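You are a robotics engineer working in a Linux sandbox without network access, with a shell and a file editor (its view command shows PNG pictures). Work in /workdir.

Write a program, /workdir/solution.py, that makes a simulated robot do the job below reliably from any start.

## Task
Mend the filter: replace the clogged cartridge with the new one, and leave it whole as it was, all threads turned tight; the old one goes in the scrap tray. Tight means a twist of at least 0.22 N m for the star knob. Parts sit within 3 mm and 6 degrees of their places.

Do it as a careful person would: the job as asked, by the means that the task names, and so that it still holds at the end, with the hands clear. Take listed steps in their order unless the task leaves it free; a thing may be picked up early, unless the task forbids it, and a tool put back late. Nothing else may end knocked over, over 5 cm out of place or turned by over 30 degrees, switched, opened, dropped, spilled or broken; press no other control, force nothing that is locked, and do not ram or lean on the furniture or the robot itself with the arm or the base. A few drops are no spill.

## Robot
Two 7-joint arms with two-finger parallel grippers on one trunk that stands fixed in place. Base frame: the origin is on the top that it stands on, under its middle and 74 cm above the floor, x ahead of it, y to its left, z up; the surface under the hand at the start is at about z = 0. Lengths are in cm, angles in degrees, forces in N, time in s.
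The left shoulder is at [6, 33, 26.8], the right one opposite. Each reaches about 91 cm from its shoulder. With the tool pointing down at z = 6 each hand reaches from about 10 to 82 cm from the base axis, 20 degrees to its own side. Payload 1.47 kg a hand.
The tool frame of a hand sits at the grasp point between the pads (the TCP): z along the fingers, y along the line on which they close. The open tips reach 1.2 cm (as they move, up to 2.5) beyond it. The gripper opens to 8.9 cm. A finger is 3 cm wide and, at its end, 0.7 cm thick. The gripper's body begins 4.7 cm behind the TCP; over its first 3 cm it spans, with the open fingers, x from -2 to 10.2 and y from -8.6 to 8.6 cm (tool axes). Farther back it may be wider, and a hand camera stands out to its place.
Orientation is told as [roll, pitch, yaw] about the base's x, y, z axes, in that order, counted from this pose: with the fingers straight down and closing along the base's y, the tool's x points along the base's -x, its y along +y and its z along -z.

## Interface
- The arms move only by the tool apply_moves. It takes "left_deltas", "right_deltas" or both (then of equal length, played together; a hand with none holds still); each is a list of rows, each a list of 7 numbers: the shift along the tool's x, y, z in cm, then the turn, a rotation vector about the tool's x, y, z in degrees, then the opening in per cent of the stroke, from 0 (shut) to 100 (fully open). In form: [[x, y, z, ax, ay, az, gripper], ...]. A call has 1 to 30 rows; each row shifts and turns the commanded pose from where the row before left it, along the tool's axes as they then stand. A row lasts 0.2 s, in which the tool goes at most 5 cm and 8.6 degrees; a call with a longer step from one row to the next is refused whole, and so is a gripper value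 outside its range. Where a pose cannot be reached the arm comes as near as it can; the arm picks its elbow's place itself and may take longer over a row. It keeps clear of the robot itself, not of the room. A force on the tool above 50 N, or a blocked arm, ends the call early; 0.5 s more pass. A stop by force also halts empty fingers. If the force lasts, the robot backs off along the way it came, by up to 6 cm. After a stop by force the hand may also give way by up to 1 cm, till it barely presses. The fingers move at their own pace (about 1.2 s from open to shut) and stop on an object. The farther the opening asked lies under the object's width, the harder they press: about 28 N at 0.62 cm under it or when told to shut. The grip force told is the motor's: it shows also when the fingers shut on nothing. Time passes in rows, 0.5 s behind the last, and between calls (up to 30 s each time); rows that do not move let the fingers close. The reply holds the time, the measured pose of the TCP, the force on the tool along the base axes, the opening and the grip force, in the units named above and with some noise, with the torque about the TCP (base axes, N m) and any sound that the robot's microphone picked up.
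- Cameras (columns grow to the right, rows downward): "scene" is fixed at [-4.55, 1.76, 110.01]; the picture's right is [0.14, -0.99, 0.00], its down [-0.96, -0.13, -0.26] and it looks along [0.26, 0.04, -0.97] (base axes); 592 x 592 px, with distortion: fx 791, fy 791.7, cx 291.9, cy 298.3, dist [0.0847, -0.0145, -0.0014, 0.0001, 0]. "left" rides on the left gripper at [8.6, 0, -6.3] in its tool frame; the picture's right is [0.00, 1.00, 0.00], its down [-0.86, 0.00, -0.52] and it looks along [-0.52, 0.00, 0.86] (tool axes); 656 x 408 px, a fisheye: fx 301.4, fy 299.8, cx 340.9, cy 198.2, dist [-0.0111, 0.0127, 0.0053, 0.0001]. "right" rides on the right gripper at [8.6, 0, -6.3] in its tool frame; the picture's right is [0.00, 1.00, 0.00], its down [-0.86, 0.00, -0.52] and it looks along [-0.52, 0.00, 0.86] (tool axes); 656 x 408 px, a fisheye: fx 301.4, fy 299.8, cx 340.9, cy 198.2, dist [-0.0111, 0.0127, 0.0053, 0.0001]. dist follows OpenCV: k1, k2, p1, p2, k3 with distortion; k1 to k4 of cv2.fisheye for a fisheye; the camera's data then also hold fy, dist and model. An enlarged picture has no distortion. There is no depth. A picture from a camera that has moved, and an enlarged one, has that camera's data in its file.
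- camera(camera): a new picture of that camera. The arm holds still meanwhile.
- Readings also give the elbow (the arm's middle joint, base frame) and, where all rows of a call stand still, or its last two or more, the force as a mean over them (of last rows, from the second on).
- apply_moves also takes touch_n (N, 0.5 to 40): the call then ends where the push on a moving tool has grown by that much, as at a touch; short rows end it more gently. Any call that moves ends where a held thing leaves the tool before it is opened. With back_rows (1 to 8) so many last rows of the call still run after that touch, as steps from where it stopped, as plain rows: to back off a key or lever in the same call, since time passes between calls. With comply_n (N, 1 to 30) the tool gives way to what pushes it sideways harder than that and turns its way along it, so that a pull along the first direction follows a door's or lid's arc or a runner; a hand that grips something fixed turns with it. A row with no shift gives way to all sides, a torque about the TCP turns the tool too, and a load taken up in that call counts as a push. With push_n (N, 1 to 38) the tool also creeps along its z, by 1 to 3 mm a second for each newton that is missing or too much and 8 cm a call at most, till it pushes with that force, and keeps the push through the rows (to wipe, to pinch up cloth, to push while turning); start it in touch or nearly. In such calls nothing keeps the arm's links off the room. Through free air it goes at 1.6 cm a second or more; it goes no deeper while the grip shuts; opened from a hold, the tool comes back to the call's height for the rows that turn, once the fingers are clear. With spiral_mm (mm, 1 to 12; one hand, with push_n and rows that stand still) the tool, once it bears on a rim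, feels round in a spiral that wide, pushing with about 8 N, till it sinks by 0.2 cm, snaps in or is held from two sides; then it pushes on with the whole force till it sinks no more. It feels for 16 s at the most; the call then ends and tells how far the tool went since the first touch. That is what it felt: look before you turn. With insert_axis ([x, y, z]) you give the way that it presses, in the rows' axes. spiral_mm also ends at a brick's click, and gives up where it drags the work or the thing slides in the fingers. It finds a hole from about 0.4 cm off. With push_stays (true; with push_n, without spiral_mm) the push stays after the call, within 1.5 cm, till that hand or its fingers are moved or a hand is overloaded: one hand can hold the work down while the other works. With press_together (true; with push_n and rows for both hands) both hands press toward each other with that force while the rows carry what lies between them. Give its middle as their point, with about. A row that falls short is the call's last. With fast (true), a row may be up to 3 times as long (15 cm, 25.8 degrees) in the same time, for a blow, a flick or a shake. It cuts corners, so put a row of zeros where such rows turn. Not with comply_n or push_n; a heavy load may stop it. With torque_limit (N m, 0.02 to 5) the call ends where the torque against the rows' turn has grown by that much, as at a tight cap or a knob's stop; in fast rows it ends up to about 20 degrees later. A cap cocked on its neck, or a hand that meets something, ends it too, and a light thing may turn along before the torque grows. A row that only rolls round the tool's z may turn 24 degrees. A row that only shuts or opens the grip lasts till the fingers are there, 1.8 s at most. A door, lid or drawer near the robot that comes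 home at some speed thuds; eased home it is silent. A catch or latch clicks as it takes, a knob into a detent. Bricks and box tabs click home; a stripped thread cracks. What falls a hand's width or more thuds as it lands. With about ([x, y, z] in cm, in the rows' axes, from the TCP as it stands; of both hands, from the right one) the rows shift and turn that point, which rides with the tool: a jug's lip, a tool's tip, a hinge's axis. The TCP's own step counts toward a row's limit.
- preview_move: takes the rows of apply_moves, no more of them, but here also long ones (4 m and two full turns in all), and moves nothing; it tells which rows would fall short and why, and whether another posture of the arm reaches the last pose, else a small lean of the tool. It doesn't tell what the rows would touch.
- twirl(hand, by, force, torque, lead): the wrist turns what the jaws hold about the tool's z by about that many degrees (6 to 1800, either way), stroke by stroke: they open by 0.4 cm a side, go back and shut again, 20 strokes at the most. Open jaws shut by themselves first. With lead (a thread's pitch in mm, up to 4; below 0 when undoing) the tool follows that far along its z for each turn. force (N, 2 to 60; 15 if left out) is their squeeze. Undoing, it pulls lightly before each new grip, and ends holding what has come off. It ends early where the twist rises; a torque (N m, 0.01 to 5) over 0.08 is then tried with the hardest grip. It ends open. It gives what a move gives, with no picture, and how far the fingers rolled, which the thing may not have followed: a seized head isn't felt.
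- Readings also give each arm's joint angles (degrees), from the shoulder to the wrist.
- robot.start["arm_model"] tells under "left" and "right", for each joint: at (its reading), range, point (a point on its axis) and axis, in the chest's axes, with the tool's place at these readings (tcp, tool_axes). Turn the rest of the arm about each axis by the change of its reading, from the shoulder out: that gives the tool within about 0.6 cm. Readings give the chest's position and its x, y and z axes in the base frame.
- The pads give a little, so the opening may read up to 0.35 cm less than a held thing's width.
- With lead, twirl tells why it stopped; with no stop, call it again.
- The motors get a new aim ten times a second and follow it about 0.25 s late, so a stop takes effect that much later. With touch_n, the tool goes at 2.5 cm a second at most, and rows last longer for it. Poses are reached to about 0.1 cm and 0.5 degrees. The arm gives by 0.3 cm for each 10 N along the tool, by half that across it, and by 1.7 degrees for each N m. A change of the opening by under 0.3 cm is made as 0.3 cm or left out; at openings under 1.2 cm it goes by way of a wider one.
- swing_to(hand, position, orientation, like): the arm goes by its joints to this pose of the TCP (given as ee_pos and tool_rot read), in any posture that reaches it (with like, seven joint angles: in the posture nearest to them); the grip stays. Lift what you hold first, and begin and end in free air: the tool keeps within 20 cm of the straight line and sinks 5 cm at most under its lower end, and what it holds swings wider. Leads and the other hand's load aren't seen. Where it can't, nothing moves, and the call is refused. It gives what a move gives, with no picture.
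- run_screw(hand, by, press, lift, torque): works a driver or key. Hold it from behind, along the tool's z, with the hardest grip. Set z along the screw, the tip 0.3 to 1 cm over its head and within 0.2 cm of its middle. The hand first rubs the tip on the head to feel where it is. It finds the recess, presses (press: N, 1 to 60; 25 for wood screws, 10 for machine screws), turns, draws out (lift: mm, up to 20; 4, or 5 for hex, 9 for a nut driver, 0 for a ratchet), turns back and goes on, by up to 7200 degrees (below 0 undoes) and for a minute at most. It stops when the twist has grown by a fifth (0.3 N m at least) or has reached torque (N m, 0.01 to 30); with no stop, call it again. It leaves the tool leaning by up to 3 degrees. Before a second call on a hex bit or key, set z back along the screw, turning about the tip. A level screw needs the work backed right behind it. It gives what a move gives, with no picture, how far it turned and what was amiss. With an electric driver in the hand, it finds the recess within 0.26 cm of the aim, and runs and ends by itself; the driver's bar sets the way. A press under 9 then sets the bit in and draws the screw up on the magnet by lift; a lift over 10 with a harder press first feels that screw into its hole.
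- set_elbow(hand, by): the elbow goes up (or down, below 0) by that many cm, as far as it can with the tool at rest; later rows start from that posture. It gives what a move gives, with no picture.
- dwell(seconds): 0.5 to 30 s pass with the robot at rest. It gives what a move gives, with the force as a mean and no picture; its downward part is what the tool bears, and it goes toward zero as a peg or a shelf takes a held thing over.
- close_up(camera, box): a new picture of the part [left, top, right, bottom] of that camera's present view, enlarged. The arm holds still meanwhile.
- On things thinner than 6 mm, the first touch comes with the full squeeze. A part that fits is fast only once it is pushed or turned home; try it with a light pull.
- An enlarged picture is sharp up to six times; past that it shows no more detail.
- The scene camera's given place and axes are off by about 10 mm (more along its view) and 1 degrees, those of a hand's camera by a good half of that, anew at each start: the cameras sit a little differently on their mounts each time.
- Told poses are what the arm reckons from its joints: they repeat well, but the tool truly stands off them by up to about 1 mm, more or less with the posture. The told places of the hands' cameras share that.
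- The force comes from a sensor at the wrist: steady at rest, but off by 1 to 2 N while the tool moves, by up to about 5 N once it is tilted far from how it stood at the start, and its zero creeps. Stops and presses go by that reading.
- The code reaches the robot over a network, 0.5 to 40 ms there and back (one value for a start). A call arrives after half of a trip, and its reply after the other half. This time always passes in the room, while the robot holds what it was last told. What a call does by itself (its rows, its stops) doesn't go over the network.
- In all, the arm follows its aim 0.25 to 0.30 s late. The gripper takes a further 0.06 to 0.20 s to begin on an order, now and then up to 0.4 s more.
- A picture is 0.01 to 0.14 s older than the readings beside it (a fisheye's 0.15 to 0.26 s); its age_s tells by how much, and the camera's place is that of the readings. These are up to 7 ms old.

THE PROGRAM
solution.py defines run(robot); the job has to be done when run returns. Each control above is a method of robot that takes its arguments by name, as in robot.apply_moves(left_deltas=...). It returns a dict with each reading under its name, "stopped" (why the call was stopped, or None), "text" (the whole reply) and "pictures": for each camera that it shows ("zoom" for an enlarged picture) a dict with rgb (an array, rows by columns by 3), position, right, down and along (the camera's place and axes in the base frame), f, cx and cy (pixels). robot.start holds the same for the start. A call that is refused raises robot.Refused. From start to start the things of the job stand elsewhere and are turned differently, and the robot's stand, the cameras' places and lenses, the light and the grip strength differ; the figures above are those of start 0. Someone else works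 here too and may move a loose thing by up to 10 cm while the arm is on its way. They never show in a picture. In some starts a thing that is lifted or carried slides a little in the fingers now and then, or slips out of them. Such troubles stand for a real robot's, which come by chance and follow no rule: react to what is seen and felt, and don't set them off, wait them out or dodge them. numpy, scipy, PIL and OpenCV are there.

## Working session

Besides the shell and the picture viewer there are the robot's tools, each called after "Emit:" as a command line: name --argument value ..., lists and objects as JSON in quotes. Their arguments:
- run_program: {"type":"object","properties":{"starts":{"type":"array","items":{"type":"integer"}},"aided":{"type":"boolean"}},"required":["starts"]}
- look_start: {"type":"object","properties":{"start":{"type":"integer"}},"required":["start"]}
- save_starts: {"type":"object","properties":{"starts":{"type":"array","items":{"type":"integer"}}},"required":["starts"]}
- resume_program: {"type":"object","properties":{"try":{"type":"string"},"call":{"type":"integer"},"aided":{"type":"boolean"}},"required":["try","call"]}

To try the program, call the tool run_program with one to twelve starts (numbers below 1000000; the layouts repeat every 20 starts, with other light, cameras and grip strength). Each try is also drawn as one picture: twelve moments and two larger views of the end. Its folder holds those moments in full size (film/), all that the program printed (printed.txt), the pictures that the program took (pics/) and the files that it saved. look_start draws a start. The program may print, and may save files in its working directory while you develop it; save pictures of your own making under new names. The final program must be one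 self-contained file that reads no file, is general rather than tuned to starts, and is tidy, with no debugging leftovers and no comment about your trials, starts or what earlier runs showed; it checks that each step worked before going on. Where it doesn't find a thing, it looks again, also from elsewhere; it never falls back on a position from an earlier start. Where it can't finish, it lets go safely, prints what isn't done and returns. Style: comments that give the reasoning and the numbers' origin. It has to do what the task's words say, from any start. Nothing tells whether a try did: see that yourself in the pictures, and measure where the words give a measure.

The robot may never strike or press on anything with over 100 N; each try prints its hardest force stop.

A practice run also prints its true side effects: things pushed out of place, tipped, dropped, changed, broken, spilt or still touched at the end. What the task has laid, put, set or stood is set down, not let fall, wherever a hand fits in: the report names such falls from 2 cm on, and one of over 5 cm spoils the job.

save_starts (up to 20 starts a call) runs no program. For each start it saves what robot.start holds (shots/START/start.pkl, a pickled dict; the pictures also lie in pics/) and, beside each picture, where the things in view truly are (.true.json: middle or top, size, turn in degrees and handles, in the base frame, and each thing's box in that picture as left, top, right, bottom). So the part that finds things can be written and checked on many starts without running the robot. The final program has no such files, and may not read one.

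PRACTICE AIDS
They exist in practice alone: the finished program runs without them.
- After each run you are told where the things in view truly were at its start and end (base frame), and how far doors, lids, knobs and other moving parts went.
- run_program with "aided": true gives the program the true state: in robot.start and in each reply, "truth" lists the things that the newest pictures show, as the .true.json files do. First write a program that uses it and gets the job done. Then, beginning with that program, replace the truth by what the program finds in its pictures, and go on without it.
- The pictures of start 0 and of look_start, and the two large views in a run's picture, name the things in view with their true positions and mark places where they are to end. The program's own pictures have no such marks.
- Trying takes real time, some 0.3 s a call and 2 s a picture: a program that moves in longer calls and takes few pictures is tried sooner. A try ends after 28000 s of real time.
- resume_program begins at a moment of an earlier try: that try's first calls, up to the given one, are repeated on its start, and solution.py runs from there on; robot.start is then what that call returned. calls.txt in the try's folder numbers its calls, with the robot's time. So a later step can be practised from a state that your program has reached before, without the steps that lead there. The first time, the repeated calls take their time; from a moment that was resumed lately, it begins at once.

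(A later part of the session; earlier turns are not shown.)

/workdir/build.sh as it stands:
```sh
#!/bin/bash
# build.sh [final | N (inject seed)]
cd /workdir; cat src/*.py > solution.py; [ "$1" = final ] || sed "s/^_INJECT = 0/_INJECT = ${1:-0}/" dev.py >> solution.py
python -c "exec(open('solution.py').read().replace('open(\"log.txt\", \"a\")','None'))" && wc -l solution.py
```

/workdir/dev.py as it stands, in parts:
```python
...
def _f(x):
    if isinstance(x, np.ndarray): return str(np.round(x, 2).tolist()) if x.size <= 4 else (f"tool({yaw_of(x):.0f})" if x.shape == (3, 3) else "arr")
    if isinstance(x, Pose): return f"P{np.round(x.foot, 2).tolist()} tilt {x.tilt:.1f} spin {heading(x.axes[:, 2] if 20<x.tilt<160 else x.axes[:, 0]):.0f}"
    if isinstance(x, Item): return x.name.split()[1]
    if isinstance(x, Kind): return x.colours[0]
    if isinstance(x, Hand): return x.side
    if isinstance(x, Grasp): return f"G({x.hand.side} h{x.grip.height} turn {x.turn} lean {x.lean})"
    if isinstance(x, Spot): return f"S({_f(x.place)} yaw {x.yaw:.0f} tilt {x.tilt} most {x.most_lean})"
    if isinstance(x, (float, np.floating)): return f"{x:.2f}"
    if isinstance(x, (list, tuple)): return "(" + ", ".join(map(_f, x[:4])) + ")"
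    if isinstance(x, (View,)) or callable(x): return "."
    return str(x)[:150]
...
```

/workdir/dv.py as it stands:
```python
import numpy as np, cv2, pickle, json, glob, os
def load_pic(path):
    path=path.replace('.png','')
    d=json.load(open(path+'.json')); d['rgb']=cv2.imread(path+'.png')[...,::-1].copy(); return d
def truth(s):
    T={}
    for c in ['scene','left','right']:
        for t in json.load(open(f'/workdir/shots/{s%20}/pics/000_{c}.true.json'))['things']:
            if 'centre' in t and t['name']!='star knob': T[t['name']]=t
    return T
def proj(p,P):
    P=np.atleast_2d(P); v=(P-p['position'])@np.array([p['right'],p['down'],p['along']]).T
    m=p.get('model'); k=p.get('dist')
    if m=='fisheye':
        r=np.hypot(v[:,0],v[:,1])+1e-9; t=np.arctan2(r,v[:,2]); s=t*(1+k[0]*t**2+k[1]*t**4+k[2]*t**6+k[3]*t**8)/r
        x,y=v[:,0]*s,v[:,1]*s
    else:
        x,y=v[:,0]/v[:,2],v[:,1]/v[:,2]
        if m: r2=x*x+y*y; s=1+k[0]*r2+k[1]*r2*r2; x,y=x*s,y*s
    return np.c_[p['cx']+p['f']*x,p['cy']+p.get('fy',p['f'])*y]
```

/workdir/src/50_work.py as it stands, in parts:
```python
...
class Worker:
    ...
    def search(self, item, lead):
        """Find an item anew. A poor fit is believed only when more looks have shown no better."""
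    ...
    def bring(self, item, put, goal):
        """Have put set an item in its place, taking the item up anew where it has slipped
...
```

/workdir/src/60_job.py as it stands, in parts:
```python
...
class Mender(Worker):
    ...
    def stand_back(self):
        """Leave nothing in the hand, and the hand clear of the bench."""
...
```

```bash
cd /workdir; sed -i 's/ most {x.most_lean})/)/' dev.py; ls runs | tail -20; ./rc 040_start117 1,40 150; ls runs/040_start117/*.pkl | tr '\n' ' '
```

```text
036_start109
036_start110
036_start111
037_start100
038_start100
039_start100
040_start100
040_start103
040_start104
040_start105
040_start106
040_start112
040_start113
040_start114
040_start115
040_start116
040_start117
040_start118
041_start0
042_start0
#128 free ([24.0, 14.0, 0.0] yaw -111 tilt 0 most 30) 
#155 set_down -> True 
#155 set_aside -> True 
#171 free ([46.0, -32.0, 0.0] yaw -179 tilt 0 most 30) 
#173 STOP apply_moves stopped in row 29 (right hand): the held thing left the tool
#173 SOUND heard: thud
#175 search(second, [38.66, -20.04, 23.06])
#181 fl (P[28.0, -11.6, 1.02] tilt 83.9 spin -173, 0.60) TRUE star k off [-0.48, 0.32, -0.52] tilt 90
#181 ff[0] -> (P[28.0, -11.6, 1.02] tilt 83.9 spin -173, 0.60) TRUE star k off [-0.48, 0.32, -0.52] tilt 90
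#183 fl (P[6.53, -16.22, 1.39] tilt 91.9 spin 85, 0.36) TRUE star k off [-20.33, -2.63, -0.36] tilt 90
#183 ff[0] -> (P[6.53, -16.22, 1.39] tilt 91.9 spin 85, 0.36) TRUE star k off [-20.33, -2.63, -0.36] tilt 90
#185 fl (P[39.18, -12.7, 1.08] tilt 97.3 spin 5, 0.65) TRUE star k off [13.66, -0.47, -0.81] tilt 90
#185 ff[0] -> (P[39.18, -12.7, 1.08] tilt 97.3 spin 5, 0.65) TRUE star k off [13.66, -0.47, -0.81] tilt 90
#190 fl (P[48.6, -47.41, 3.56] tilt 30.8 spin 119, 0.40) TRUE scrap off [18.72, -15.64, 3.35] tilt 0
#190 ff[0] -> (P[48.6, -47.41, 3.56] tilt 30.8 spin 119, 0.40) TRUE scrap off [18.72, -15.64, 3.35] tilt 0
#192 fl (P[37.92, -27.45, 0.42] tilt 19.5 spin -122, 0.43) TRUE scrap off [8.12, 4.05, 0.33] tilt 0
#192 ff[0] -> (P[37.92, -27.45, 0.42] tilt 19.5 spin -122, 0.43) TRUE scrap off [8.12, 4.05, 0.33] tilt 0
#194 fl (P[43.35, -13.71, 1.24] tilt 21.1 spin 174, 0.46) TRUE star k off [15.82, -1.55, 0.94] tilt 90
#194 ff[0] -> (P[43.35, -13.71, 1.24] tilt 21.1 spin 174, 0.46) TRUE star k off [15.82, -1.55, 0.94] tilt 90
#201 fl (P[28.3, -11.84, 2.58] tilt 82.0 spin -159, 0.66) TRUE star k off [-0.09, -0.26, 1.09] tilt 90
#201 ff[0] -> (P[28.3, -11.84, 2.58] tilt 82.0 spin -159, 0.66) TRUE star k off [-0.09, -0.26, 1.09] tilt 90
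#203 fl (P[42.53, -11.84, 1.17] tilt 94.9 spin -175, 0.52) TRUE star k off [14.04, 0.14, -0.66] tilt 90
#203 ff[0] -> (P[42.53, -11.84, 1.17] tilt 94.9 spin -175, 0.52) TRUE star k off [14.04, 0.14, -0.66] tilt 90
#205 fl (P[24.95, -4.33, 1.5] tilt 67.6 spin 180, 0.51) TRUE clogge off [-0.44, -1.32, -4.12] tilt 0
#205 ff[0, 2.40] -> (P[24.95, -4.33, 1.5] tilt 67.6 spin 180, 0.51) TRUE clogge off [-0.44, -1.32, -4.12] tilt 0
#210 fl (P[27.25, -13.76, 3.54] tilt 89.8 spin 101, 0.65) TRUE star k off [-0.02, -0.19, 1.85] tilt 90
#210 ff[0] -> (P[27.25, -13.76, 3.54] tilt 89.8 spin 101, 0.65) TRUE star k off [-0.02, -0.19, 1.85] tilt 90
#212 fl (P[2.56, -16.61, 1.95] tilt 91.6 spin 98, 0.40) TRUE star k off [-24.66, -3.02, 0.2] tilt 90
#212 ff[0] -> (P[2.56, -16.61, 1.95] tilt 91.6 spin 98, 0.40) TRUE star k off [-24.66, -3.02, 0.2] tilt 90
#214 fl (P[42.57, -13.41, 2.72] tilt 87.8 spin -176, 0.63) TRUE star k off [14.08, -1.42, 1.08] tilt 90
#214 ff[0] -> (P[42.57, -13.41, 2.72] tilt 87.8 spin -176, 0.63) TRUE star k off [14.08, -1.42, 1.08] tilt 90
#219 fl (P[51.07, -37.67, 3.67] tilt 42.4 spin 132, 0.39) TRUE scrap off [20.89, -5.82, 3.28] tilt 0
#219 ff[0] -> (P[51.07, -37.67, 3.67] tilt 42.4 spin 132, 0.39) TRUE scrap off [20.89, -5.82, 3.28] tilt 0
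#221 fl (P[28.52, -11.94, 1.33] tilt 90.9 spin -164, 0.74) TRUE star k off [0.07, -0.25, -0.4] tilt 90
#221 ff[0, 10.80] -> (P[28.52, -11.94, 1.33] tilt 90.9 spin -164, 0.74) TRUE star k off [0.07, -0.25, -0.4] tilt 90
#221 cg G(right h1.5 turn 270 lean 0) 
#221 nudge(second)
#234 search(second, [26.99, -12.37, 1.3])
#240 fl (P[26.67, -13.22, 5.68] tilt 94.5 spin 95, 0.71) TRUE star k off [0.05, 0.47, 3.87] tilt 90
#240 ff[0, 2.40, 10.80] -> (P[26.67, -13.22, 5.68] tilt 94.5 spin 95, 0.71) TRUE star k off [0.05, 0.47, 3.87] tilt 90
runs/040_start117/state_114.pkl runs/040_start117/state_155.pkl runs/040_start117/state_175.pkl runs/040_start117/state_221.pkl runs/040_start117/state_234.pkl runs/040_start117/state_272.pkl runs/040_start117/state_310.pkl 
```

```bash
cd /workdir; cat > r1.py <<'E'
def body(m,H,robot):
    k=m.knobs[1]; m.search(k,np.array([38.66,-20.04,23.06])); m.bring(k,m.set_aside,m.body.foot); m.stand_back()
E
python mkres.py 040_start117 175 r1.py; grep -c . runs/040_start117/calls.txt; sed -n 172,177p runs/040_start117/calls.txt | cut -c1-200
```

```text
398
172 686.1 s apply_moves
173 692.2 s apply_moves
174 694.0 s apply_moves
175 694.8 s apply_moves
176 696.6 s apply_moves
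177 699.6 s apply_moves
```

Emit:
resume_program --try "040_start117" --call 175 --aided true

```text
start 117: the program ran to its end; ended at 1357 s after 297 calls; force stops 0; side effects: none; picture: runs/043_start117/film.png
truly, at the start (base frame, cm): cartridge middle [30.0, 29.1, 3.2], turned 19.0 degrees; filter cover middle [24.0, -3.0, 7.7], turned -90.0 degrees; star knob middle [24.0, 3.2, 12.0], turned -90.0 degrees; star knob middle [24.0, -9.2, 12.0], turned -90.0 degrees; clogged cartridge middle [24.0, -3.0, 6.2], turned -90.0 degrees; scrap tray top [29.5, -31.1, 0.4], turned -111.0 degrees; leaflet middle [46.4, 3.8, 13.3], turned -85.0 degrees; scrap tray middle [29.5, -31.1, 1.5], turned -111.0 degrees
truly, at the end (base frame, cm): cartridge middle [30.0, 29.1, 3.2], turned 19.0 degrees; filter cover middle [24.0, -3.0, 7.7], turned -90.0 degrees; star knob middle [49.9, -29.8, 1.5], turned 48.0 degrees; star knob middle [23.8, 14.1, 1.5], turned -112.0 degrees; clogged cartridge middle [24.0, -3.0, 6.2], turned -90.0 degrees; scrap tray top [29.5, -31.1, 0.4], turned -111.0 degrees
```

```bash
cd /workdir; ./tl 043_start117 170 400 80 'elbow| fl '
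```

```text
#181 ff[27.4, -12.4, 3.0] (P[27.53, -11.51, 1.12] tilt 66.3 spin -155, 0.60) TRUE star k off [-0.71, -0.0, 0.02] tilt 90
#183 ff[9.0, -15.6, 3.0] (P[10.45, -15.26, 4.01] tilt 33.9 spin -3, 0.37) TRUE star k off [-15.72, -3.21, 3.56] tilt 90
#185 ff[41.0, -13.6, 3.0] (P[40.3, -13.39, 0.42] tilt 12.3 spin 14, 0.48) TRUE star k off [13.61, -1.34, 0.18] tilt 90
#190 ff[49.4, -48.0, 3.0] (P[48.83, -47.6, 3.68] tilt 41.9 spin 119, 0.37) TRUE scrap off [18.84, -15.63, 3.3] tilt 0
#192 ff[38.6, -26.8, 3.0] (P[35.6, -27.31, 3.18] tilt 73.6 spin -21, 0.00) TRUE scrap off [7.44, 3.28, 2.1] tilt 0
#194 ff[41.0, -14.0, 3.0] (P[41.57, -13.83, 2.17] tilt 17.8 spin -78, 0.39) TRUE star k off [14.12, -1.8, 1.9] tilt 90
#201 ff[27.0, -12.8, 3.0] (P[28.96, -13.34, 4.8] tilt 70.6 spin -162, 0.64) TRUE star k off [0.61, -1.67, 3.6] tilt 90
#203 ff[41.0, -13.2, 3.0] (P[40.51, -11.98, -0.22] tilt 20.8 spin -28, 0.40) TRUE star k off [13.98, -0.13, -0.52] tilt 90
#205 ff[23.0, -12.0, 3.0] (P[25.54, -11.72, 0.65] tilt 20.4 spin -110, 0.56) TRUE star k off [-1.63, -0.12, 0.35] tilt 90
#210 ff[27.0, -12.0, 3.0] (P[28.47, -11.9, 1.69] tilt 89.7 spin -163, 0.71) TRUE star k off [0.03, -0.23, 0.0] tilt 90
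#210 pick(second, [24.02, -3.21, 0.0])
#210 cg (right h2.8 turn 180 lean -40) 
#210 nudge(second)
#214 fd(13.09, 0.50) -> False [22.95, -13.47, 13.12] gap 0.0
#215 fd(5.59, 0.20) -> False [23.07, -13.32, 9.19] gap 0.0
#221 search(second, [26.95, -12.35, 1.7])
#228 ff[26.6, -12.0, 3.0] (P[28.22, -11.78, 1.15] tilt 81.5 spin -166, 0.74) TRUE star k off [-0.22, -0.04, -0.33] tilt 90
#228 cg (right h2.8 turn 180 lean -40) 
#228 nudge(second)
#232 fd(12.49, 0.50) -> False [29.11, -10.47, 12.45] gap 0.0
#234 fd(4.99, 0.20) -> False [29.1, -10.51, 4.85] gap 0.0
#239 search(second, [26.69, -12.16, 1.38])
#245 ff[26.6, -12.8, 3.0] (P[27.87, -13.53, 0.98] tilt 84.2 spin 178, 0.75) TRUE star k off [-0.13, -0.29, -0.47] tilt 90
#245 cg (right h2.8 turn 180 lean -40) 
#250 fd(9.89, 0.50) -> True [24.75, -13.46, 11.91] gap 4.85
#250 cg (right h1.5 turn 270 lean 0) 
#250 nudge(second)
#257 fd(12.22, 0.50) -> False [23.64, -15.72, 12.31] gap 0.0
#259 fd(4.72, 0.20) -> False [23.65, -15.67, 4.77] gap 0.0
#264 search(second, [26.29, -13.49, 1.14])
#270 ff[27.8, -12.0, 3.0] (P[29.16, -12.58, 1.19] tilt 85.7 spin 179, 0.77) TRUE star k off [-0.13, -0.25, -0.3] tilt 90
#270 cg (right h2.8 turn 180 lean -40) 
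#275 fd(10.06, 0.50) -> True [26.12, -12.53, 11.65] gap 4.88
#275 cg (right h1.5 turn 270 lean 0) 
#275 nudge(second)
#281 fd(12.74, 0.50) -> False [24.02, -13.72, 12.65] gap 0.0
#283 fd(5.24, 0.20) -> False [24.06, -13.68, 5.14] gap 0.0
#289 search(second, [27.58, -12.54, 1.3])
#296 ff[28.6, -12.0, 3.0] (P[29.92, -12.65, 1.16] tilt 85.0 spin -179, 0.73) TRUE star k off [-0.18, -0.26, -0.3] tilt 90
#296 cg (right h2.8 turn 0 lean 0) 
#300 fd(9.68, 0.50) -> False [27.12, -12.65, 9.79] gap 4.85
#307 fd(2.40, 0.20) -> True [27.28, -12.54, 5.87] gap 4.85
#308 close False 
#308 cg (right h1.5 turn 90 lean 15) 
#308 nudge(second)
#313 fd(10.40, 0.50) -> False [26.61, -15.81, 10.28] gap 0.0
#315 fd(2.90, 0.20) -> False [26.61, -15.8, 2.72] gap 0.0
#320 search(second, [28.45, -12.56, 1.53])
#326 ff[28.6, -12.0, 3.0] (P[30.04, -12.64, 1.09] tilt 84.4 spin 177, 0.74) TRUE star k off [-0.15, -0.27, -0.36] tilt 90
#326 cg (right h2.8 turn 0 lean 0) 
#330 fd(9.63, 0.50) -> False [27.23, -12.42, 9.52] gap 4.77
#334 fd(2.43, 0.20) -> True [27.4, -12.34, 4.75] gap 4.77
#335 close False 
#335 cg (right h1.5 turn 90 lean 15) 
#335 nudge(second)
#340 fd(12.49, 0.50) -> False [29.93, -10.27, 12.42] gap 0.0
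#342 fd(4.99, 0.20) -> False [29.87, -10.23, 4.88] gap 0.0
#348 search(second, [28.59, -12.47, 1.57])
#354 ff[25.4, -17.2, 3.0] (P[26.68, -17.9, 1.03] tilt 86.7 spin -173, 0.72) TRUE star k off [-0.21, -0.37, -0.49] tilt 90
#356 ff[5.0, -2.4, 3.0] (P[3.13, -3.66, 2.34] tilt 43.7 spin -1, 0.28) TRUE clogge off [-19.83, -0.67, -2.77] tilt 0
#358 ff[24.2, -12.0, 3.0] (P[25.18, -8.68, 5.96] tilt 88.1 spin -82, 0.00) TRUE clogge off [1.39, -7.16, -0.2] tilt 0
#364 ff[25.0, -17.6, 3.0] (P[26.89, -17.71, 1.53] tilt 89.4 spin -173, 0.81) TRUE star k off [-0.0, -0.19, -0.06] tilt 90
#364 cg (right h2.8 turn 0 lean 15) 
#370 fd(10.23, 0.50) -> False [24.06, -18.06, 10.14] gap 4.85
#377 fd(2.56, 0.20) -> True [23.94, -18.0, 5.05] gap 4.88
#378 close False 
#378 cg (right h1.5 turn 270 lean 0) 
#385 fd(9.75, 0.50) -> False [25.2, -17.85, 9.61] gap 4.37
#390 fd(2.29, 0.20) -> True [25.37, -17.69, 2.38] gap 4.37
#394 close True 
#394 set_aside()
#396 fh 0.80 
#396 check_load() -> True held P[0.33, -1.56, 0.77] tilt 90.0 spin 90 lean 179.9 gap 3.0
#396 free ([50.0, -30.0, 0.0] yaw -176 tilt 90) 
```

```bash
cd /workdir; ./tl 043_start117 394 600 40 'elbow| fl '; grep -n "STOP" runs/043_start117/log.txt | head -20; ls runs/043_start117/pics | head -80 | tr '\n' ' '; cat runs/043_start117/calls.txt | tail -3
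```

```text
#394 close True 
#394 set_aside()
#396 fh 0.80 
#396 check_load() -> True held P[0.33, -1.56, 0.77] tilt 90.0 spin 90 lean 179.9 gap 3.0
#396 free ([50.0, -30.0, 0.0] yaw -176 tilt 90) 
#405 fh 0.80 
#405 check_load() -> True held P[0.23, -1.42, 0.74] tilt 90.0 spin 90 lean -95.2 gap 3.0
#408 fd(5.46, 0.50) -> False [49.74, -29.97, 5.36] gap 3.0
#408 set_down(S([50.0, -30.0, 0.0] yaw -176 tilt 90))
#410 fh 0.81 
#410 check_load() -> True held P[0.24, -1.42, 0.76] tilt 90.1 spin 90 lean -58.4 gap 3.0
#410 lower(S([50.0, -30.0, 0.0] yaw -176 tilt 90), 2.00)
#414 fd(1.87, 0.20) -> True [49.75, -29.94, 2.54] gap 3.0
#416 fh 0.79 
#416 check_load() -> True held P[0.26, -1.4, 0.73] tilt 90.0 spin 90 lean -68.3 gap 3.0
#416 lower -> 0.09 
#416 let_go()
#421 set_down -> True 
#421 set_aside -> False 
#421 pick(second, [24.02, -3.21, 0.0])
#421 cg (right h2.8 turn 180 lean -40) 
#425 swing([49.94, -31.66, 29.0], tool(94)) [49.94, -31.69, 28.99] gap 5.44
#429 fd(10.43, 0.50) -> False [49.98, -31.63, 10.61] gap 4.85
#434 fd(2.96, 0.20) -> False [49.97, -31.68, 3.09] gap 4.85
#441 close True 
#441 set_aside()
#443 fh 0.94 
#443 check_load() -> True held P[-1.58, -0.02, 2.91] tilt 129.0 spin -0 lean 51.0 gap 3.29
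#443 free ([50.0, -30.0, 0.0] yaw -176 tilt 0) 
#451 fh 0.89 
#451 check_load() -> True held P[-1.65, 0.13, 3.01] tilt 129.4 spin -0 lean 50.6 gap 3.29
#454 fd(6.38, 0.50) -> False [48.83, -29.91, 6.48] gap 3.29
#454 set_down(S([50.0, -30.0, 0.0] yaw -176 tilt 0))
#456 fh 0.89 
#456 check_load() -> True held P[-1.66, 0.17, 3.0] tilt 129.2 spin -0 lean 50.8 gap 3.29
#456 lower(S([50.0, -30.0, 0.0] yaw -176 tilt 0), 2.00)
#461 fd(2.79, 0.20) -> True [48.91, -29.91, 3.4] gap 3.29
#463 fh 0.88 
#463 check_load() -> True held P[-1.59, 0.14, 3.21] tilt 132.7 spin -0 lean 47.3 gap 3.29
#463 lower -> -0.03 
216_right.json 216_right.png 218_zoom.json 218_zoom.png 220_zoom.json 220_zoom.png 222_zoom.json 222_zoom.png 226_right.json 226_right.png 228_zoom.json 228_zoom.png 230_zoom.json 230_zoom.png 232_zoom.json 232_zoom.png 237_right.json 237_right.png 239_zoom.json 239_zoom.png 241_zoom.json 241_zoom.png 243_zoom.json 243_zoom.png 247_right.json 247_right.png 249_zoom.json 249_zoom.png 266_right.json 266_right.png 268_zoom.json 268_zoom.png 284_right.json 284_right.png 286_zoom.json 286_zoom.png 310_right.json 310_right.png 312_zoom.json 312_zoom.png 338_right.json 338_right.png 340_zoom.json 340_zoom.png 346_zoom.json 346_zoom.png 369_right.json 369_right.png 371_zoom.json 371_zoom.png 377_zoom.json 377_zoom.png 398_right.json 398_right.png 400_zoom.json 400_zoom.png 402_zoom.json 402_zoom.png 404_zoom.json 404_zoom.png 408_right.json 408_right.png 410_zoom.json 410_zoom.png 419_zoom.json 419_zoom.png 434_zoom.json 434_zoom.png 443_zoom.json 443_zoom.png 449_right.json 449_right.png 453_zoom.json 453_zoom.png 458_zoom.json 458_zoom.png 464_zoom.json 464_zoom.png 469_zoom.json 469_zoom.png 470 1350.6 s close_up
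471 1354.0 s apply_moves
472 1357.0 s swing_to
```

View /workdir/runs/043_start117/film.png

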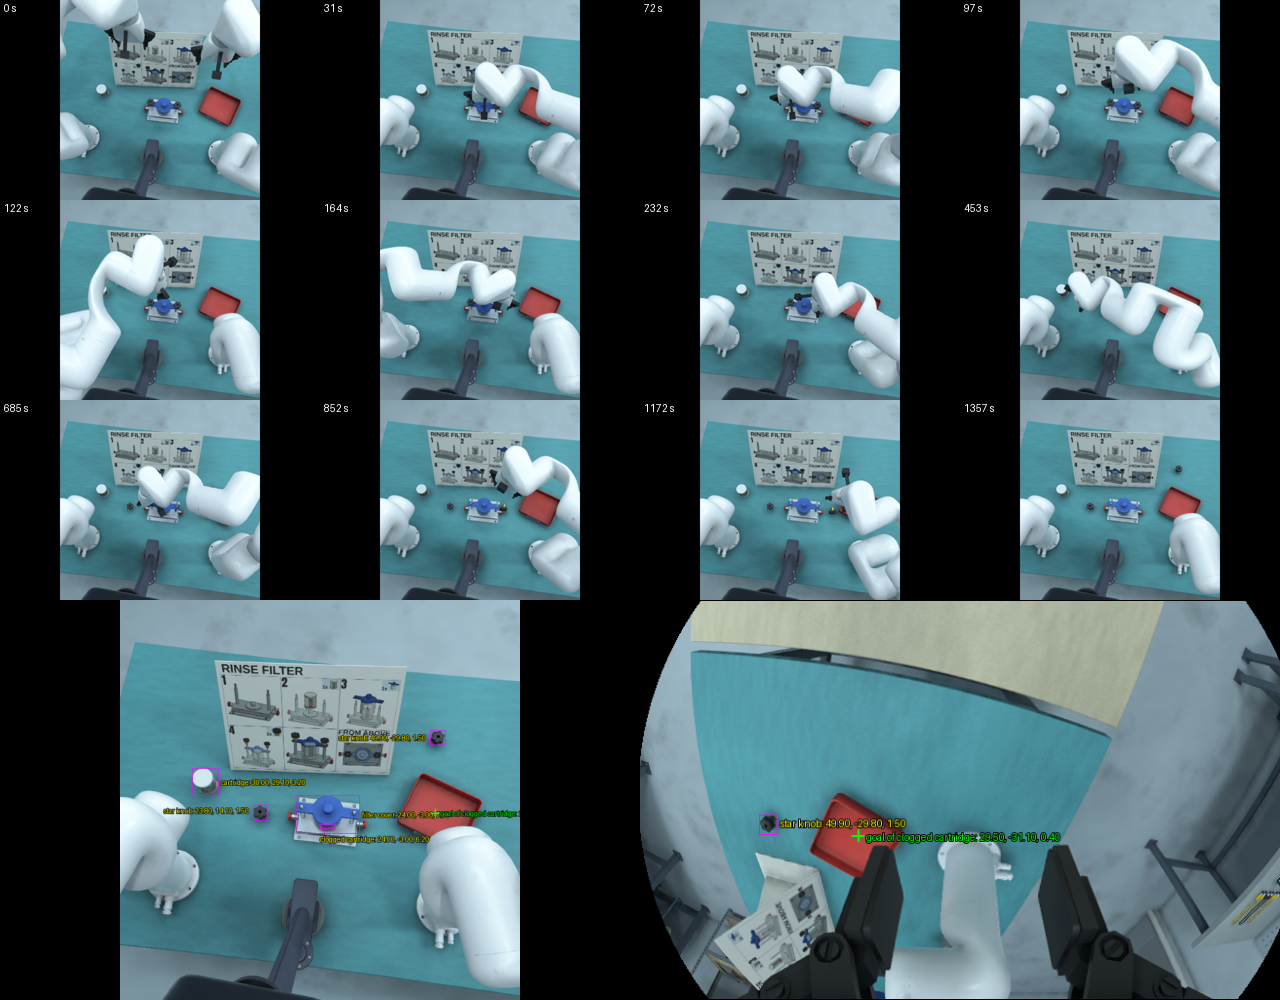

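```bash
cd /workdir; nproc; ./build.sh 7
```

```text
2
1899 solution.py
```

Emit:
run_program --starts '[119,120,126,133]' --aided true

```text
start 119: the program ran to its end; ended at 3100 s after 1284 calls; force stops 0; side effects: rinse knob1 on the floor; picture: runs/044_start119/film.png
truly, at the start (base frame, cm): cartridge middle [22.4, 25.1, 3.2], turned -44.0 degrees; filter cover middle [29.0, 2.0, 7.7], turned -90.0 degrees; star knob middle [29.0, 8.2, 12.0], turned -90.0 degrees; star knob middle [29.0, -4.2, 12.0], turned -90.0 degrees; clogged cartridge middle [29.0, 2.0, 6.2], turned -90.0 degrees; scrap tray top [29.0, -21.8, 0.4], turned -83.0 degrees; leaflet middle [55.8, 3.4, 13.3], turned -97.0 degrees; scrap tray middle [29.0, -21.8, 1.5], turned -83.0 degrees
truly, at the end (base frame, cm): cartridge middle [29.0, 2.0, 6.2], turned -14.0 degrees; filter cover middle [29.0, 2.1, 7.7], turned -90.0 degrees; star knob middle [29.0, 8.2, 12.0], turned 158.0 degrees; clogged cartridge middle [29.2, -23.0, 3.6], turned -120.0 degrees; scrap tray top [29.0, -21.8, 0.4], turned -83.0 degrees
Stopped: the first knob is nowhere to be seen. Not done: screw the first knob on; turn both knobs tight.

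start 120: the program ran to its end; ended at 3366 s after 1455 calls; force stops 0; side effects: none; picture: runs/044_start120/film.png
truly, at the start (base frame, cm): cartridge middle [34.2, 32.8, 3.2], turned 28.0 degrees; filter cover middle [29.0, 12.0, 7.7], turned -90.0 degrees; star knob middle [29.0, 18.2, 12.0], turned -90.0 degrees; star knob middle [29.0, 5.8, 12.0], turned -90.0 degrees; clogged cartridge middle [29.0, 12.0, 6.2], turned -90.0 degrees; scrap tray top [21.6, -13.9, 0.4], turned -72.0 degrees; leaflet middle [54.5, 0.7, 13.3], turned -73.0 degrees; scrap tray middle [21.6, -13.9, 1.5], turned -72.0 degrees
truly, at the end (base frame, cm): cartridge middle [29.0, 12.0, 6.2], turned 27.0 degrees; filter cover middle [29.0, 11.9, 7.7], turned 90.0 degrees; star knob middle [29.0, 18.2, 12.0], turned 109.0 degrees; star knob middle [29.0, 5.8, 12.0], turned 38.0 degrees; clogged cartridge middle [21.0, -13.1, 3.6], turned -123.0 degrees; scrap tray top [21.6, -13.9, 0.4], turned -72.0 degrees; white strainer block middle [25.5, -80.5, 0.7], turned -90.0 degrees

start 126: the program ran to its end; ended at 2449 s after 1020 calls; force stops 0; side effects: none; picture: runs/044_start126/film.png
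truly, at the start (base frame, cm): cartridge middle [23.3, 28.2, 3.2], turned -108.0 degrees; filter cover middle [29.0, 12.0, 7.7], turned -90.0 degrees; star knob middle [29.0, 18.2, 12.0], turned -90.0 degrees; star knob middle [29.0, 5.8, 12.0], turned -90.0 degrees; clogged cartridge middle [29.0, 12.0, 6.2], turned -90.0 degrees; scrap tray top [17.3, -15.0, 0.4], turned -74.0 degrees; leaflet middle [56.2, 1.3, 13.3], turned -98.0 degrees
truly, at the end (base frame, cm): filter cover middle [29.0, 12.0, 7.7], turned -90.0 degrees; star knob middle [29.0, 18.2, 12.0], turned 63.0 degrees; clogged cartridge middle [16.9, -13.9, 3.6], turned -88.0 degrees; scrap tray top [17.3, -15.0, 0.4], turned -74.0 degrees; white strainer block middle [25.5, -80.5, 0.7], turned -90.0 degrees

start 133: the program ran to its end; ended at 1733 s after 647 calls; force stops 0; side effects: none; picture: runs/044_start133/film.png
truly, at the start (base frame, cm): cartridge middle [33.2, 26.9, 3.2], turned 146.0 degrees; filter cover middle [29.0, 12.0, 7.7], turned -90.0 degrees; star knob middle [29.0, 18.2, 12.0], turned -90.0 degrees; star knob middle [29.0, 5.8, 12.0], turned -90.0 degrees; clogged cartridge middle [29.0, 12.0, 6.2], turned -90.0 degrees; scrap tray top [19.7, -14.3, 0.4], turned -96.0 degrees; leaflet middle [53.5, 4.2, 13.3], turned -94.0 degrees
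truly, at the end (base frame, cm): cartridge middle [29.0, 12.0, 6.2], turned 29.0 degrees; filter cover middle [29.0, 11.9, 7.6], turned -90.0 degrees; star knob middle [29.0, 18.2, 12.0], turned -78.0 degrees; star knob middle [29.0, 5.8, 12.0], turned -105.0 degrees; clogged cartridge middle [20.1, -14.9, 3.6], turned -97.0 degrees; scrap tray top [19.7, -14.3, 0.4], turned -96.0 degrees; white strainer block middle [25.5, -80.5, 0.7], turned -90.0 degrees
```

```bash
cd /workdir; for s in 119 120 126 133; do echo == $s; ./lg 044_start$s 400 | cut -c1-200 | grep -E "INJECT|SOUND|PRINT|nudge\(|search\(|well_held\(\) -> False|check_load\(\) -> False|fit_load -> False|set_down -> False|is_seated.*False|close_on|Traceback|!! |set_aside ->" | sed 's/close_on(\([a-z]*\), G(\(.*\))) ->/close \1 \2/; s/ p[0-9]* / /; s/  */ /g' | cut -c1-90 | awk '{printf "%s | ", $0} END{print ""}' | sed 's/[0-9]*\.[0-9] #/#/g' | fold -w 4000; done
```

```text
== 119
 #141 INJECT the first knob |  #141 SOUND heard: thud |  #141 !! fd Slipped  |  #141 !! set_aside Slipped  |  #143 search(first, [35.84, 19.04, 16.55]) |  #173 close first left h1.5 turn 270 lean 30 False  |  #188 close first right h1.5 turn 90 lean -28 False  |  #190 nudge(first) |  #204 search(first, [45.16, 8.27, 1.6]) |  #225 close first left h1.5 turn 270 lean 30 False  |  #243 close first right h1.5 turn 90 lean -28 False  |  #245 nudge(first) |  #259 search(first, [45.45, 8.14, 1.59]) |  #278 close first left h1.5 turn 270 lean 30 False  |  #301 close first right h1.5 turn 90 lean -28 False  |  #303 nudge(first) |  #317 search(first, [45.42, 8.15, 1.55]) |  #343 close first right h1.5 turn 90 lean -15 True  |  #369 set_aside -> False  |  #386 close first right h2.8 turn 180 lean -40 True  | #412 set_aside -> True  | #437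 INJECT the second knob | #437 SOUND heard: thud | #437 !! fd Slipped  | #437 !! set_aside Slipped  | #439 search(second, [35.94, 18.94, 16.64]) | #466 close second left h2.8 turn 0 lean 30 True  | #494 set_aside -> True  | #510 close cover left h10.8 turn 0 lean 0 True  | #530 set_aside -> True  | #553 close clogged right h5.5 turn 240 lean 0 True  | #562 INJECT the clogged cartridge | #562 !! fd Slipped  | #562 !! put_in_tray Slipped  | #564 search(clogged, [29.04, -23.12, 13.4]) | #584 close clogged right h5.5 turn 200 lean 0 True  | #632 close new left h5.5 turn 160 lean 0 True  | #634 INJECT the new cartridge | #634 SOUND heard: thud | #634 !! fit_load Slipped  | #636 search(new, [23.54, 21.18, 23.0]) | #661 close new left h5.5 turn 180 lean -40 True  | #692 set_aside -> True  | #692 fit_load -> False  | #710 close new left h5.5 turn 180 lean 0 True  | #746 INJECT the cover | #746 close cover left h10.8 turn 0 lean 0 True  | #783 close second left h2.8 turn 160 lean 0 True  | #832 close first right h2.8 turn 180 lean 0 True  | #833 SOUND heard: thud | #833 !! fit_load Slipped  | #835 search(first, [49.02, -30.03, 23.06]) | #863 close first right h2.8 turn 180 lean -40 True  | #866 SOUND heard: thud, thud, thud | #866 !! set_aside Slipped  | #866 !! fit_load Slipped  | #867 SOUND heard: thud | #868 search(first, [49.35, -29.71, 30.94]) | #1004 nudge(first) | #1024 search(first, [29.07, -22.5, 0.99]) | #1283 !! search Trouble the first knob is nowhere to be seen | #1283 !! nudge Trouble the first knob is nowhere to be seen | #1283 !! pick Trouble the first knob is nowhere to be seen | #1283 !! screw_knob_on Trouble the first knob is nowhere to be seen | #1283 PRINT Stopped: the first knob is nowhere to be seen. Not done: screw the firs | 
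== 120
 #169 set_aside -> True  |  #204 set_aside -> True  |  #225 close cover left h10.8 turn 0 lean 0 True  |  #250 set_aside -> True  |  #266 close clogged left h5.5 turn 140 lean 0 True  |  #290 INJECT the clogged cartridge |  #292 set_down -> False  |  #328 search(new, [34.1, 32.73, 3.2]) |  #351 close new left h5.5 turn 180 lean 0 True  |  #353 INJECT the new cartridge |  #353 SOUND heard: thud, thud |  #353 !! fit_load Slipped  |  #355 search(new, [32.33, 16.6, 22.97]) | #464 close new left h0.9 turn 0 lean 0 True  | #491 set_aside -> False  | #491 fit_load -> False  | #506 close new left h5.5 turn 180 lean -40 False  | #524 close new left h3.2 turn 180 lean -40 True  | #528 SOUND heard: thud | #528 !! set_aside Slipped  | #528 !! fit_load Slipped  | #530 search(new, [32.96, 31.87, 29.87]) | #552 search(new, [19.12, 29.64, 2.97]) | #593 search(new, [19.15, 29.43, 3.07]) | #755 close new left h3.2 turn 180 lean -40 True  | #784 set_aside -> True  | #784 fit_load -> False  | #806 close new left h5.5 turn 180 lean 0 True  | #808 SOUND heard: thud | #808 !! fit_load Slipped  | #810 search(new, [31.04, 24.72, 22.97]) | #892 close new left h0.9 turn 0 lean 0 True  | #919 search(new, [33.0, 32.0, 0.0]) | #926 set_aside -> False  | #926 fit_load -> False  | #951 close new left h5.5 turn 180 lean -40 True  | #955 check_load() -> False held P[-4.11, 0.0, 4.06] tilt 129.3 spin -0 lean 50.7 ga | #977 set_down -> False  | #980 SOUND heard: thud, thud | #980 !! set_aside Slipped  | #980 !! fit_load Slipped  | #982 search(new, [21.22, 51.88, 29.67]) | #1004 close new left h5.5 turn 260 lean 0 True  | #1044 close cover left h10.8 turn 0 lean 0 True  | #1057 INJECT the cover | #1057 !! fd Slipped  | #1057 !! lower Slipped  | #1057 !! fit_load Slipped  | #1059 search(cover, [29.0,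 12.01, 21.54]) | #1082 close cover left h10.8 turn 0 lean 0 True  | #1083 !! fit_load Slipped  | #1085 search(cover, [28.93, 12.0, 24.23]) | #1108 close cover left h10.8 turn 0 lean 0 True  | #1145 close second left h2.8 turn 200 lean 0 True  | #1147 INJECT the second knob | #1147 SOUND heard: thud, thud | #1147 !! fit_load Slipped  | #1149 search(second, [30.18, 36.24, 23.09]) | #1192 close second left h2.8 turn 180 lean -28 True  | #1198 SOUND heard: thud | #1199 !! set_aside Slipped  | #1199 !! fit_load Slipped  | #1201 search(second, [31.42, 34.86, 28.66]) | #1227 close second left h2.8 turn 180 lean -40 True  | #1254 set_aside -> True  | #1254 fit_load -> False  | #1271 close second left h2.8 turn 180 lean 0 True  | #1312 close first left h2.8 turn 180 lean 0 True  | #1314 INJECT the first knob | #1314 SOUND heard: thud | #1314 !! fit_load Slipped  | #1316 search(first, [44.48, 31.71, 22.99]) | #1351 close first left h2.8 turn 180 lean -40 True  | #1378 set_aside -> True  | #1378 fit_load -> False  | #1401 close first left h2.8 turn 180 lean 0 True  | 
== 126
 #145 INJECT the first knob |  #145 SOUND heard: thud |  #145 !! set_aside Slipped  |  #147 search(first, [35.21, 27.73, 23.04]) |  #180 close first left h2.8 turn 180 lean 0 True  |  #208 set_aside -> False  |  #224 close first left h2.8 turn 180 lean -28 True  |  #250 set_aside -> True  |  #291 set_aside -> True  |  #313 close cover left h10.8 turn 180 lean 0 True  |  #333 set_aside -> True  |  #353 close clogged right h5.5 turn 240 lean 0 True  |  #367 INJECT the clogged cartridge | #399 close new left h5.5 turn 160 lean 0 True  | #406 INJECT the new cartridge | #406 !! fd Slipped  | #406 !! fit_load Slipped  | #408 search(new, [28.99, 12.14, 18.69]) | #426 search(new, [27.59, 12.73, 5.77]) | #531 close new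 left h5.5 turn 180 lean 15 True  | #540 well_held() -> False  | #568 set_aside -> True  | #568 fit_load -> False  | #585 close new left h5.5 turn 180 lean 0 True  | #620 close cover left h10.8 turn 180 lean 0 True  | #622 INJECT the cover | #622 SOUND heard: thud | #622 !! fit_load Slipped  | #624 search(cover, [30.17, 36.89, 25.84]) | #647 close cover left h10.8 turn 180 lean 0 True  | #685 close second left h2.8 turn 120 lean 0 True  | #691 INJECT the second knob | #691 !! fd Slipped  | #691 !! fit_load Slipped  | #693 search(second, [28.94, 5.93, 20.55]) | #717 close second left h2.8 turn 40 lean -15 True  | #741 set_aside -> True  | #741 fit_load -> False  | #760 close second left h2.8 turn 120 lean 0 True  | #803 close first left h2.8 turn 180 lean 0 True  | #805 SOUND heard: thud | #805 !! fit_load Slipped  | #807 search(first, [36.24, 29.11, 23.05]) | #832 close first left h0.6 turn 60 lean -40 True  | #835 SOUND heard: thud | #835 !! set_aside Slipped  | #835 !! fit_load Slipped  | #837 search(first, [41.01, 27.03, 24.55]) | #863 close first left h0.6 turn 240 lean -40 True  | #889 set_aside -> False  | #889 fit_load -> False  | #911 close first left h2.8 turn 180 lean -40 True  | #937 set_aside -> True  | #937 fit_load -> False  | #956 close first left h2.8 turn 180 lean 0 True  | 
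== 133
 #165 set_aside -> True  |  #182 INJECT the second knob |  #182 SOUND heard: thud |  #182 !! set_aside Slipped  |  #184 search(second, [36.63, 23.82, 22.99]) |  #208 close second left h0.6 turn 280 lean -40 True  |  #233 set_aside -> False  |  #252 close second left h2.8 turn 180 lean -40 True  |  #279 set_aside -> True  |  #296 close cover left h10.8 turn 180 lean 0 True  |  #317 set_aside -> True  |  #340 close clogged right h5.5 turn 240 lean 0 True  |  #377 search(new, [33.03, 26.92, 3.2]) | #403 close new left h5.5 turn 160 lean 0 True  | #414 INJECT the new cartridge | #414 !! fd Slipped  | #414 !! lower Slipped  | #414 !! fit_load Slipped  | #416 search(new, [28.98, 11.97, 11.85]) | #436 close new left h5.5 turn 140 lean 0 True  | #472 close cover left h10.8 turn 180 lean 0 True  | #514 close second left h2.8 turn 180 lean 0 True  | #557 close first left h2.8 turn 200 lean 0 True  | #563 INJECT the first knob | #563 !! fd Slipped  | #563 !! fit_load Slipped  | #565 search(first, [29.09, 18.21, 20.67]) | #588 close first left h2.8 turn 200 lean 0 True  | 
```

```bash
cd /workdir; ./tl 044_start119 143 345 60 'elbow| fl |search\(|pick\('
```

```text
#149 ff[24.6, 24.4, 3.0] (P[22.81, 25.35, -0.25] tilt 29.2 spin -55, 0.56) TRUE cartri off [0.83, -0.36, -2.14] tilt 0
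#151 ff[19.0, 44.4, 3.0] (P[17.22, 45.94, 2.08] tilt 66.6 spin -46, 0.27) TRUE cartri off [-4.23, 19.84, -0.52] tilt 0
#153 ff[5.4, 15.6, 3.0] (P[2.36, 17.06, 1.53] tilt 47.2 spin 1, 0.28) TRUE cartri off [-18.94, -8.02, -0.65] tilt 0
#158 ff[24.6, 25.6, 3.0] (P[24.06, 25.52, -0.08] tilt 8.9 spin 33, 0.38) TRUE cartri off [1.79, 0.23, -1.8] tilt 0
#160 ff[31.0, 10.4, 3.0] (P[29.25, 12.25, 1.73] tilt 64.1 spin -90, 0.00) TRUE clogge off [0.26, 8.9, -3.81] tilt 0
#162 ff[45.4, 9.2, 3.0] (P[45.97, 9.51, 0.99] tilt 64.4 spin -116, 0.81) TRUE star k off [0.09, 0.1, 0.14] tilt 65
#162 cg (left h1.5 turn 270 lean 30) 
#167 fd(10.63, 0.50) -> False [45.33, 8.34, 10.62] gap 4.41
#172 fd(3.08, 0.20) -> True [45.24, 8.25, 4.32] gap 4.41
#173 close False 
#173 cg (right h1.5 turn 90 lean -28) 
#173 park(left)
#175 swing([14.27, 63.9, 38.0], tool(-105)) [14.21, 63.89, 37.97] gap 4.41
#182 fd(10.57, 0.50) -> False [45.26, 8.23, 10.57] gap 4.44
#187 fd(3.04, 0.20) -> True [45.17, 8.37, 4.03] gap 4.44
#188 close False 
#188 cg (left h2.8 turn 180 lean -28) 
#188 park(right)
#190 swing([14.27, -63.92, 38.0], tool(105)) [14.26, -63.86, 38.01] gap 4.44
#190 nudge(first)
#196 fd(13.40, 0.50) -> False [45.15, 10.6, 13.38] gap 0.0
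#198 fd(5.90, 0.20) -> False [45.2, 10.52, 5.88] gap 0.0
#210 ff[24.2, 24.0, 3.0] (P[23.87, 23.31, 2.12] tilt 15.7 spin 25, 0.57) TRUE cartri off [1.79, -2.04, 0.37] tilt 0
#212 ff[46.2, 7.6, 3.0] (P[46.08, 9.5, 0.9] tilt 65.9 spin -111, 0.76) TRUE star k off [-0.0, 0.12, 0.01] tilt 66
#212 cg (left h1.5 turn 270 lean 30) 
#217 fd(10.53, 0.50) -> False [45.6, 8.23, 10.62] gap 4.44
#224 fd(3.05, 0.20) -> True [45.52, 8.11, 4.26] gap 4.44
#225 close False 
#225 cg (right h1.5 turn 90 lean -28) 
#225 park(left)
#227 swing([14.27, 63.9, 38.0], tool(-105)) [14.21, 63.93, 37.98] gap 4.44
#234 fd(10.55, 0.50) -> False [45.79, 8.04, 10.47] gap 4.44
#242 fd(3.07, 0.20) -> True [45.48, 8.25, 3.83] gap 4.44
#243 close False 
#243 cg (left h2.8 turn 180 lean -15) 
#243 park(right)
#245 swing([14.27, -63.92, 38.0], tool(105)) [14.22, -63.86, 38.0] gap 4.44
#245 nudge(first)
#251 fd(13.34, 0.50) -> False [43.65, 4.76, 13.31] gap 0.0
#253 fd(5.84, 0.20) -> False [43.83, 4.7, 5.87] gap 0.0
#265 ff[24.6, 23.6, 3.0] (P[23.83, 23.27, 2.1] tilt 15.4 spin 25, 0.59) TRUE cartri off [1.76, -2.06, 0.35] tilt 0
#267 ff[45.8, 7.6, 3.0] (P[46.07, 9.48, 0.91] tilt 65.8 spin -111, 0.75) TRUE star k off [-0.02, 0.1, 0.02] tilt 66
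#267 cg (left h1.5 turn 270 lean 30) 
#272 fd(10.54, 0.50) -> False [45.53, 8.26, 10.51] gap 4.44
#277 fd(3.03, 0.20) -> True [45.57, 8.1, 3.9] gap 4.44
#278 close False 
#278 cg (right h1.5 turn 90 lean -28) 
#278 park(left)
#280 swing([14.27, 63.9, 38.0], tool(-105)) [14.24, 63.89, 37.95] gap 4.44
#287 fd(10.52, 0.50) -> False [45.32, 8.31, 10.51] gap 4.44
#295 fd(3.04, 0.20) -> True [45.39, 8.31, 3.41] gap 4.44
#301 close False 
#301 cg (left h2.8 turn 180 lean -15) 
#301 park(right)
#303 swing([14.27, -63.92, 38.0], tool(105)) [14.24, -63.92, 38.01] gap 5.16
#303 nudge(first)
#309 fd(13.28, 0.50) -> False [45.37, 10.34, 13.17] gap 0.0
#311 fd(5.78, 0.20) -> False [45.43, 10.24, 5.71] gap 0.0
#323 ff[24.6, 23.6, 3.0] (P[23.68, 23.37, 1.97] tilt 17.2 spin 25, 0.56) TRUE cartri off [1.64, -1.99, 0.2] tilt 0
#325 ff[45.8, 7.6, 3.0] (P[45.92, 9.03, 1.85] tilt 89.2 spin -109, 0.76) TRUE star k off [0.02, 0.12, 0.27] tilt 90
```

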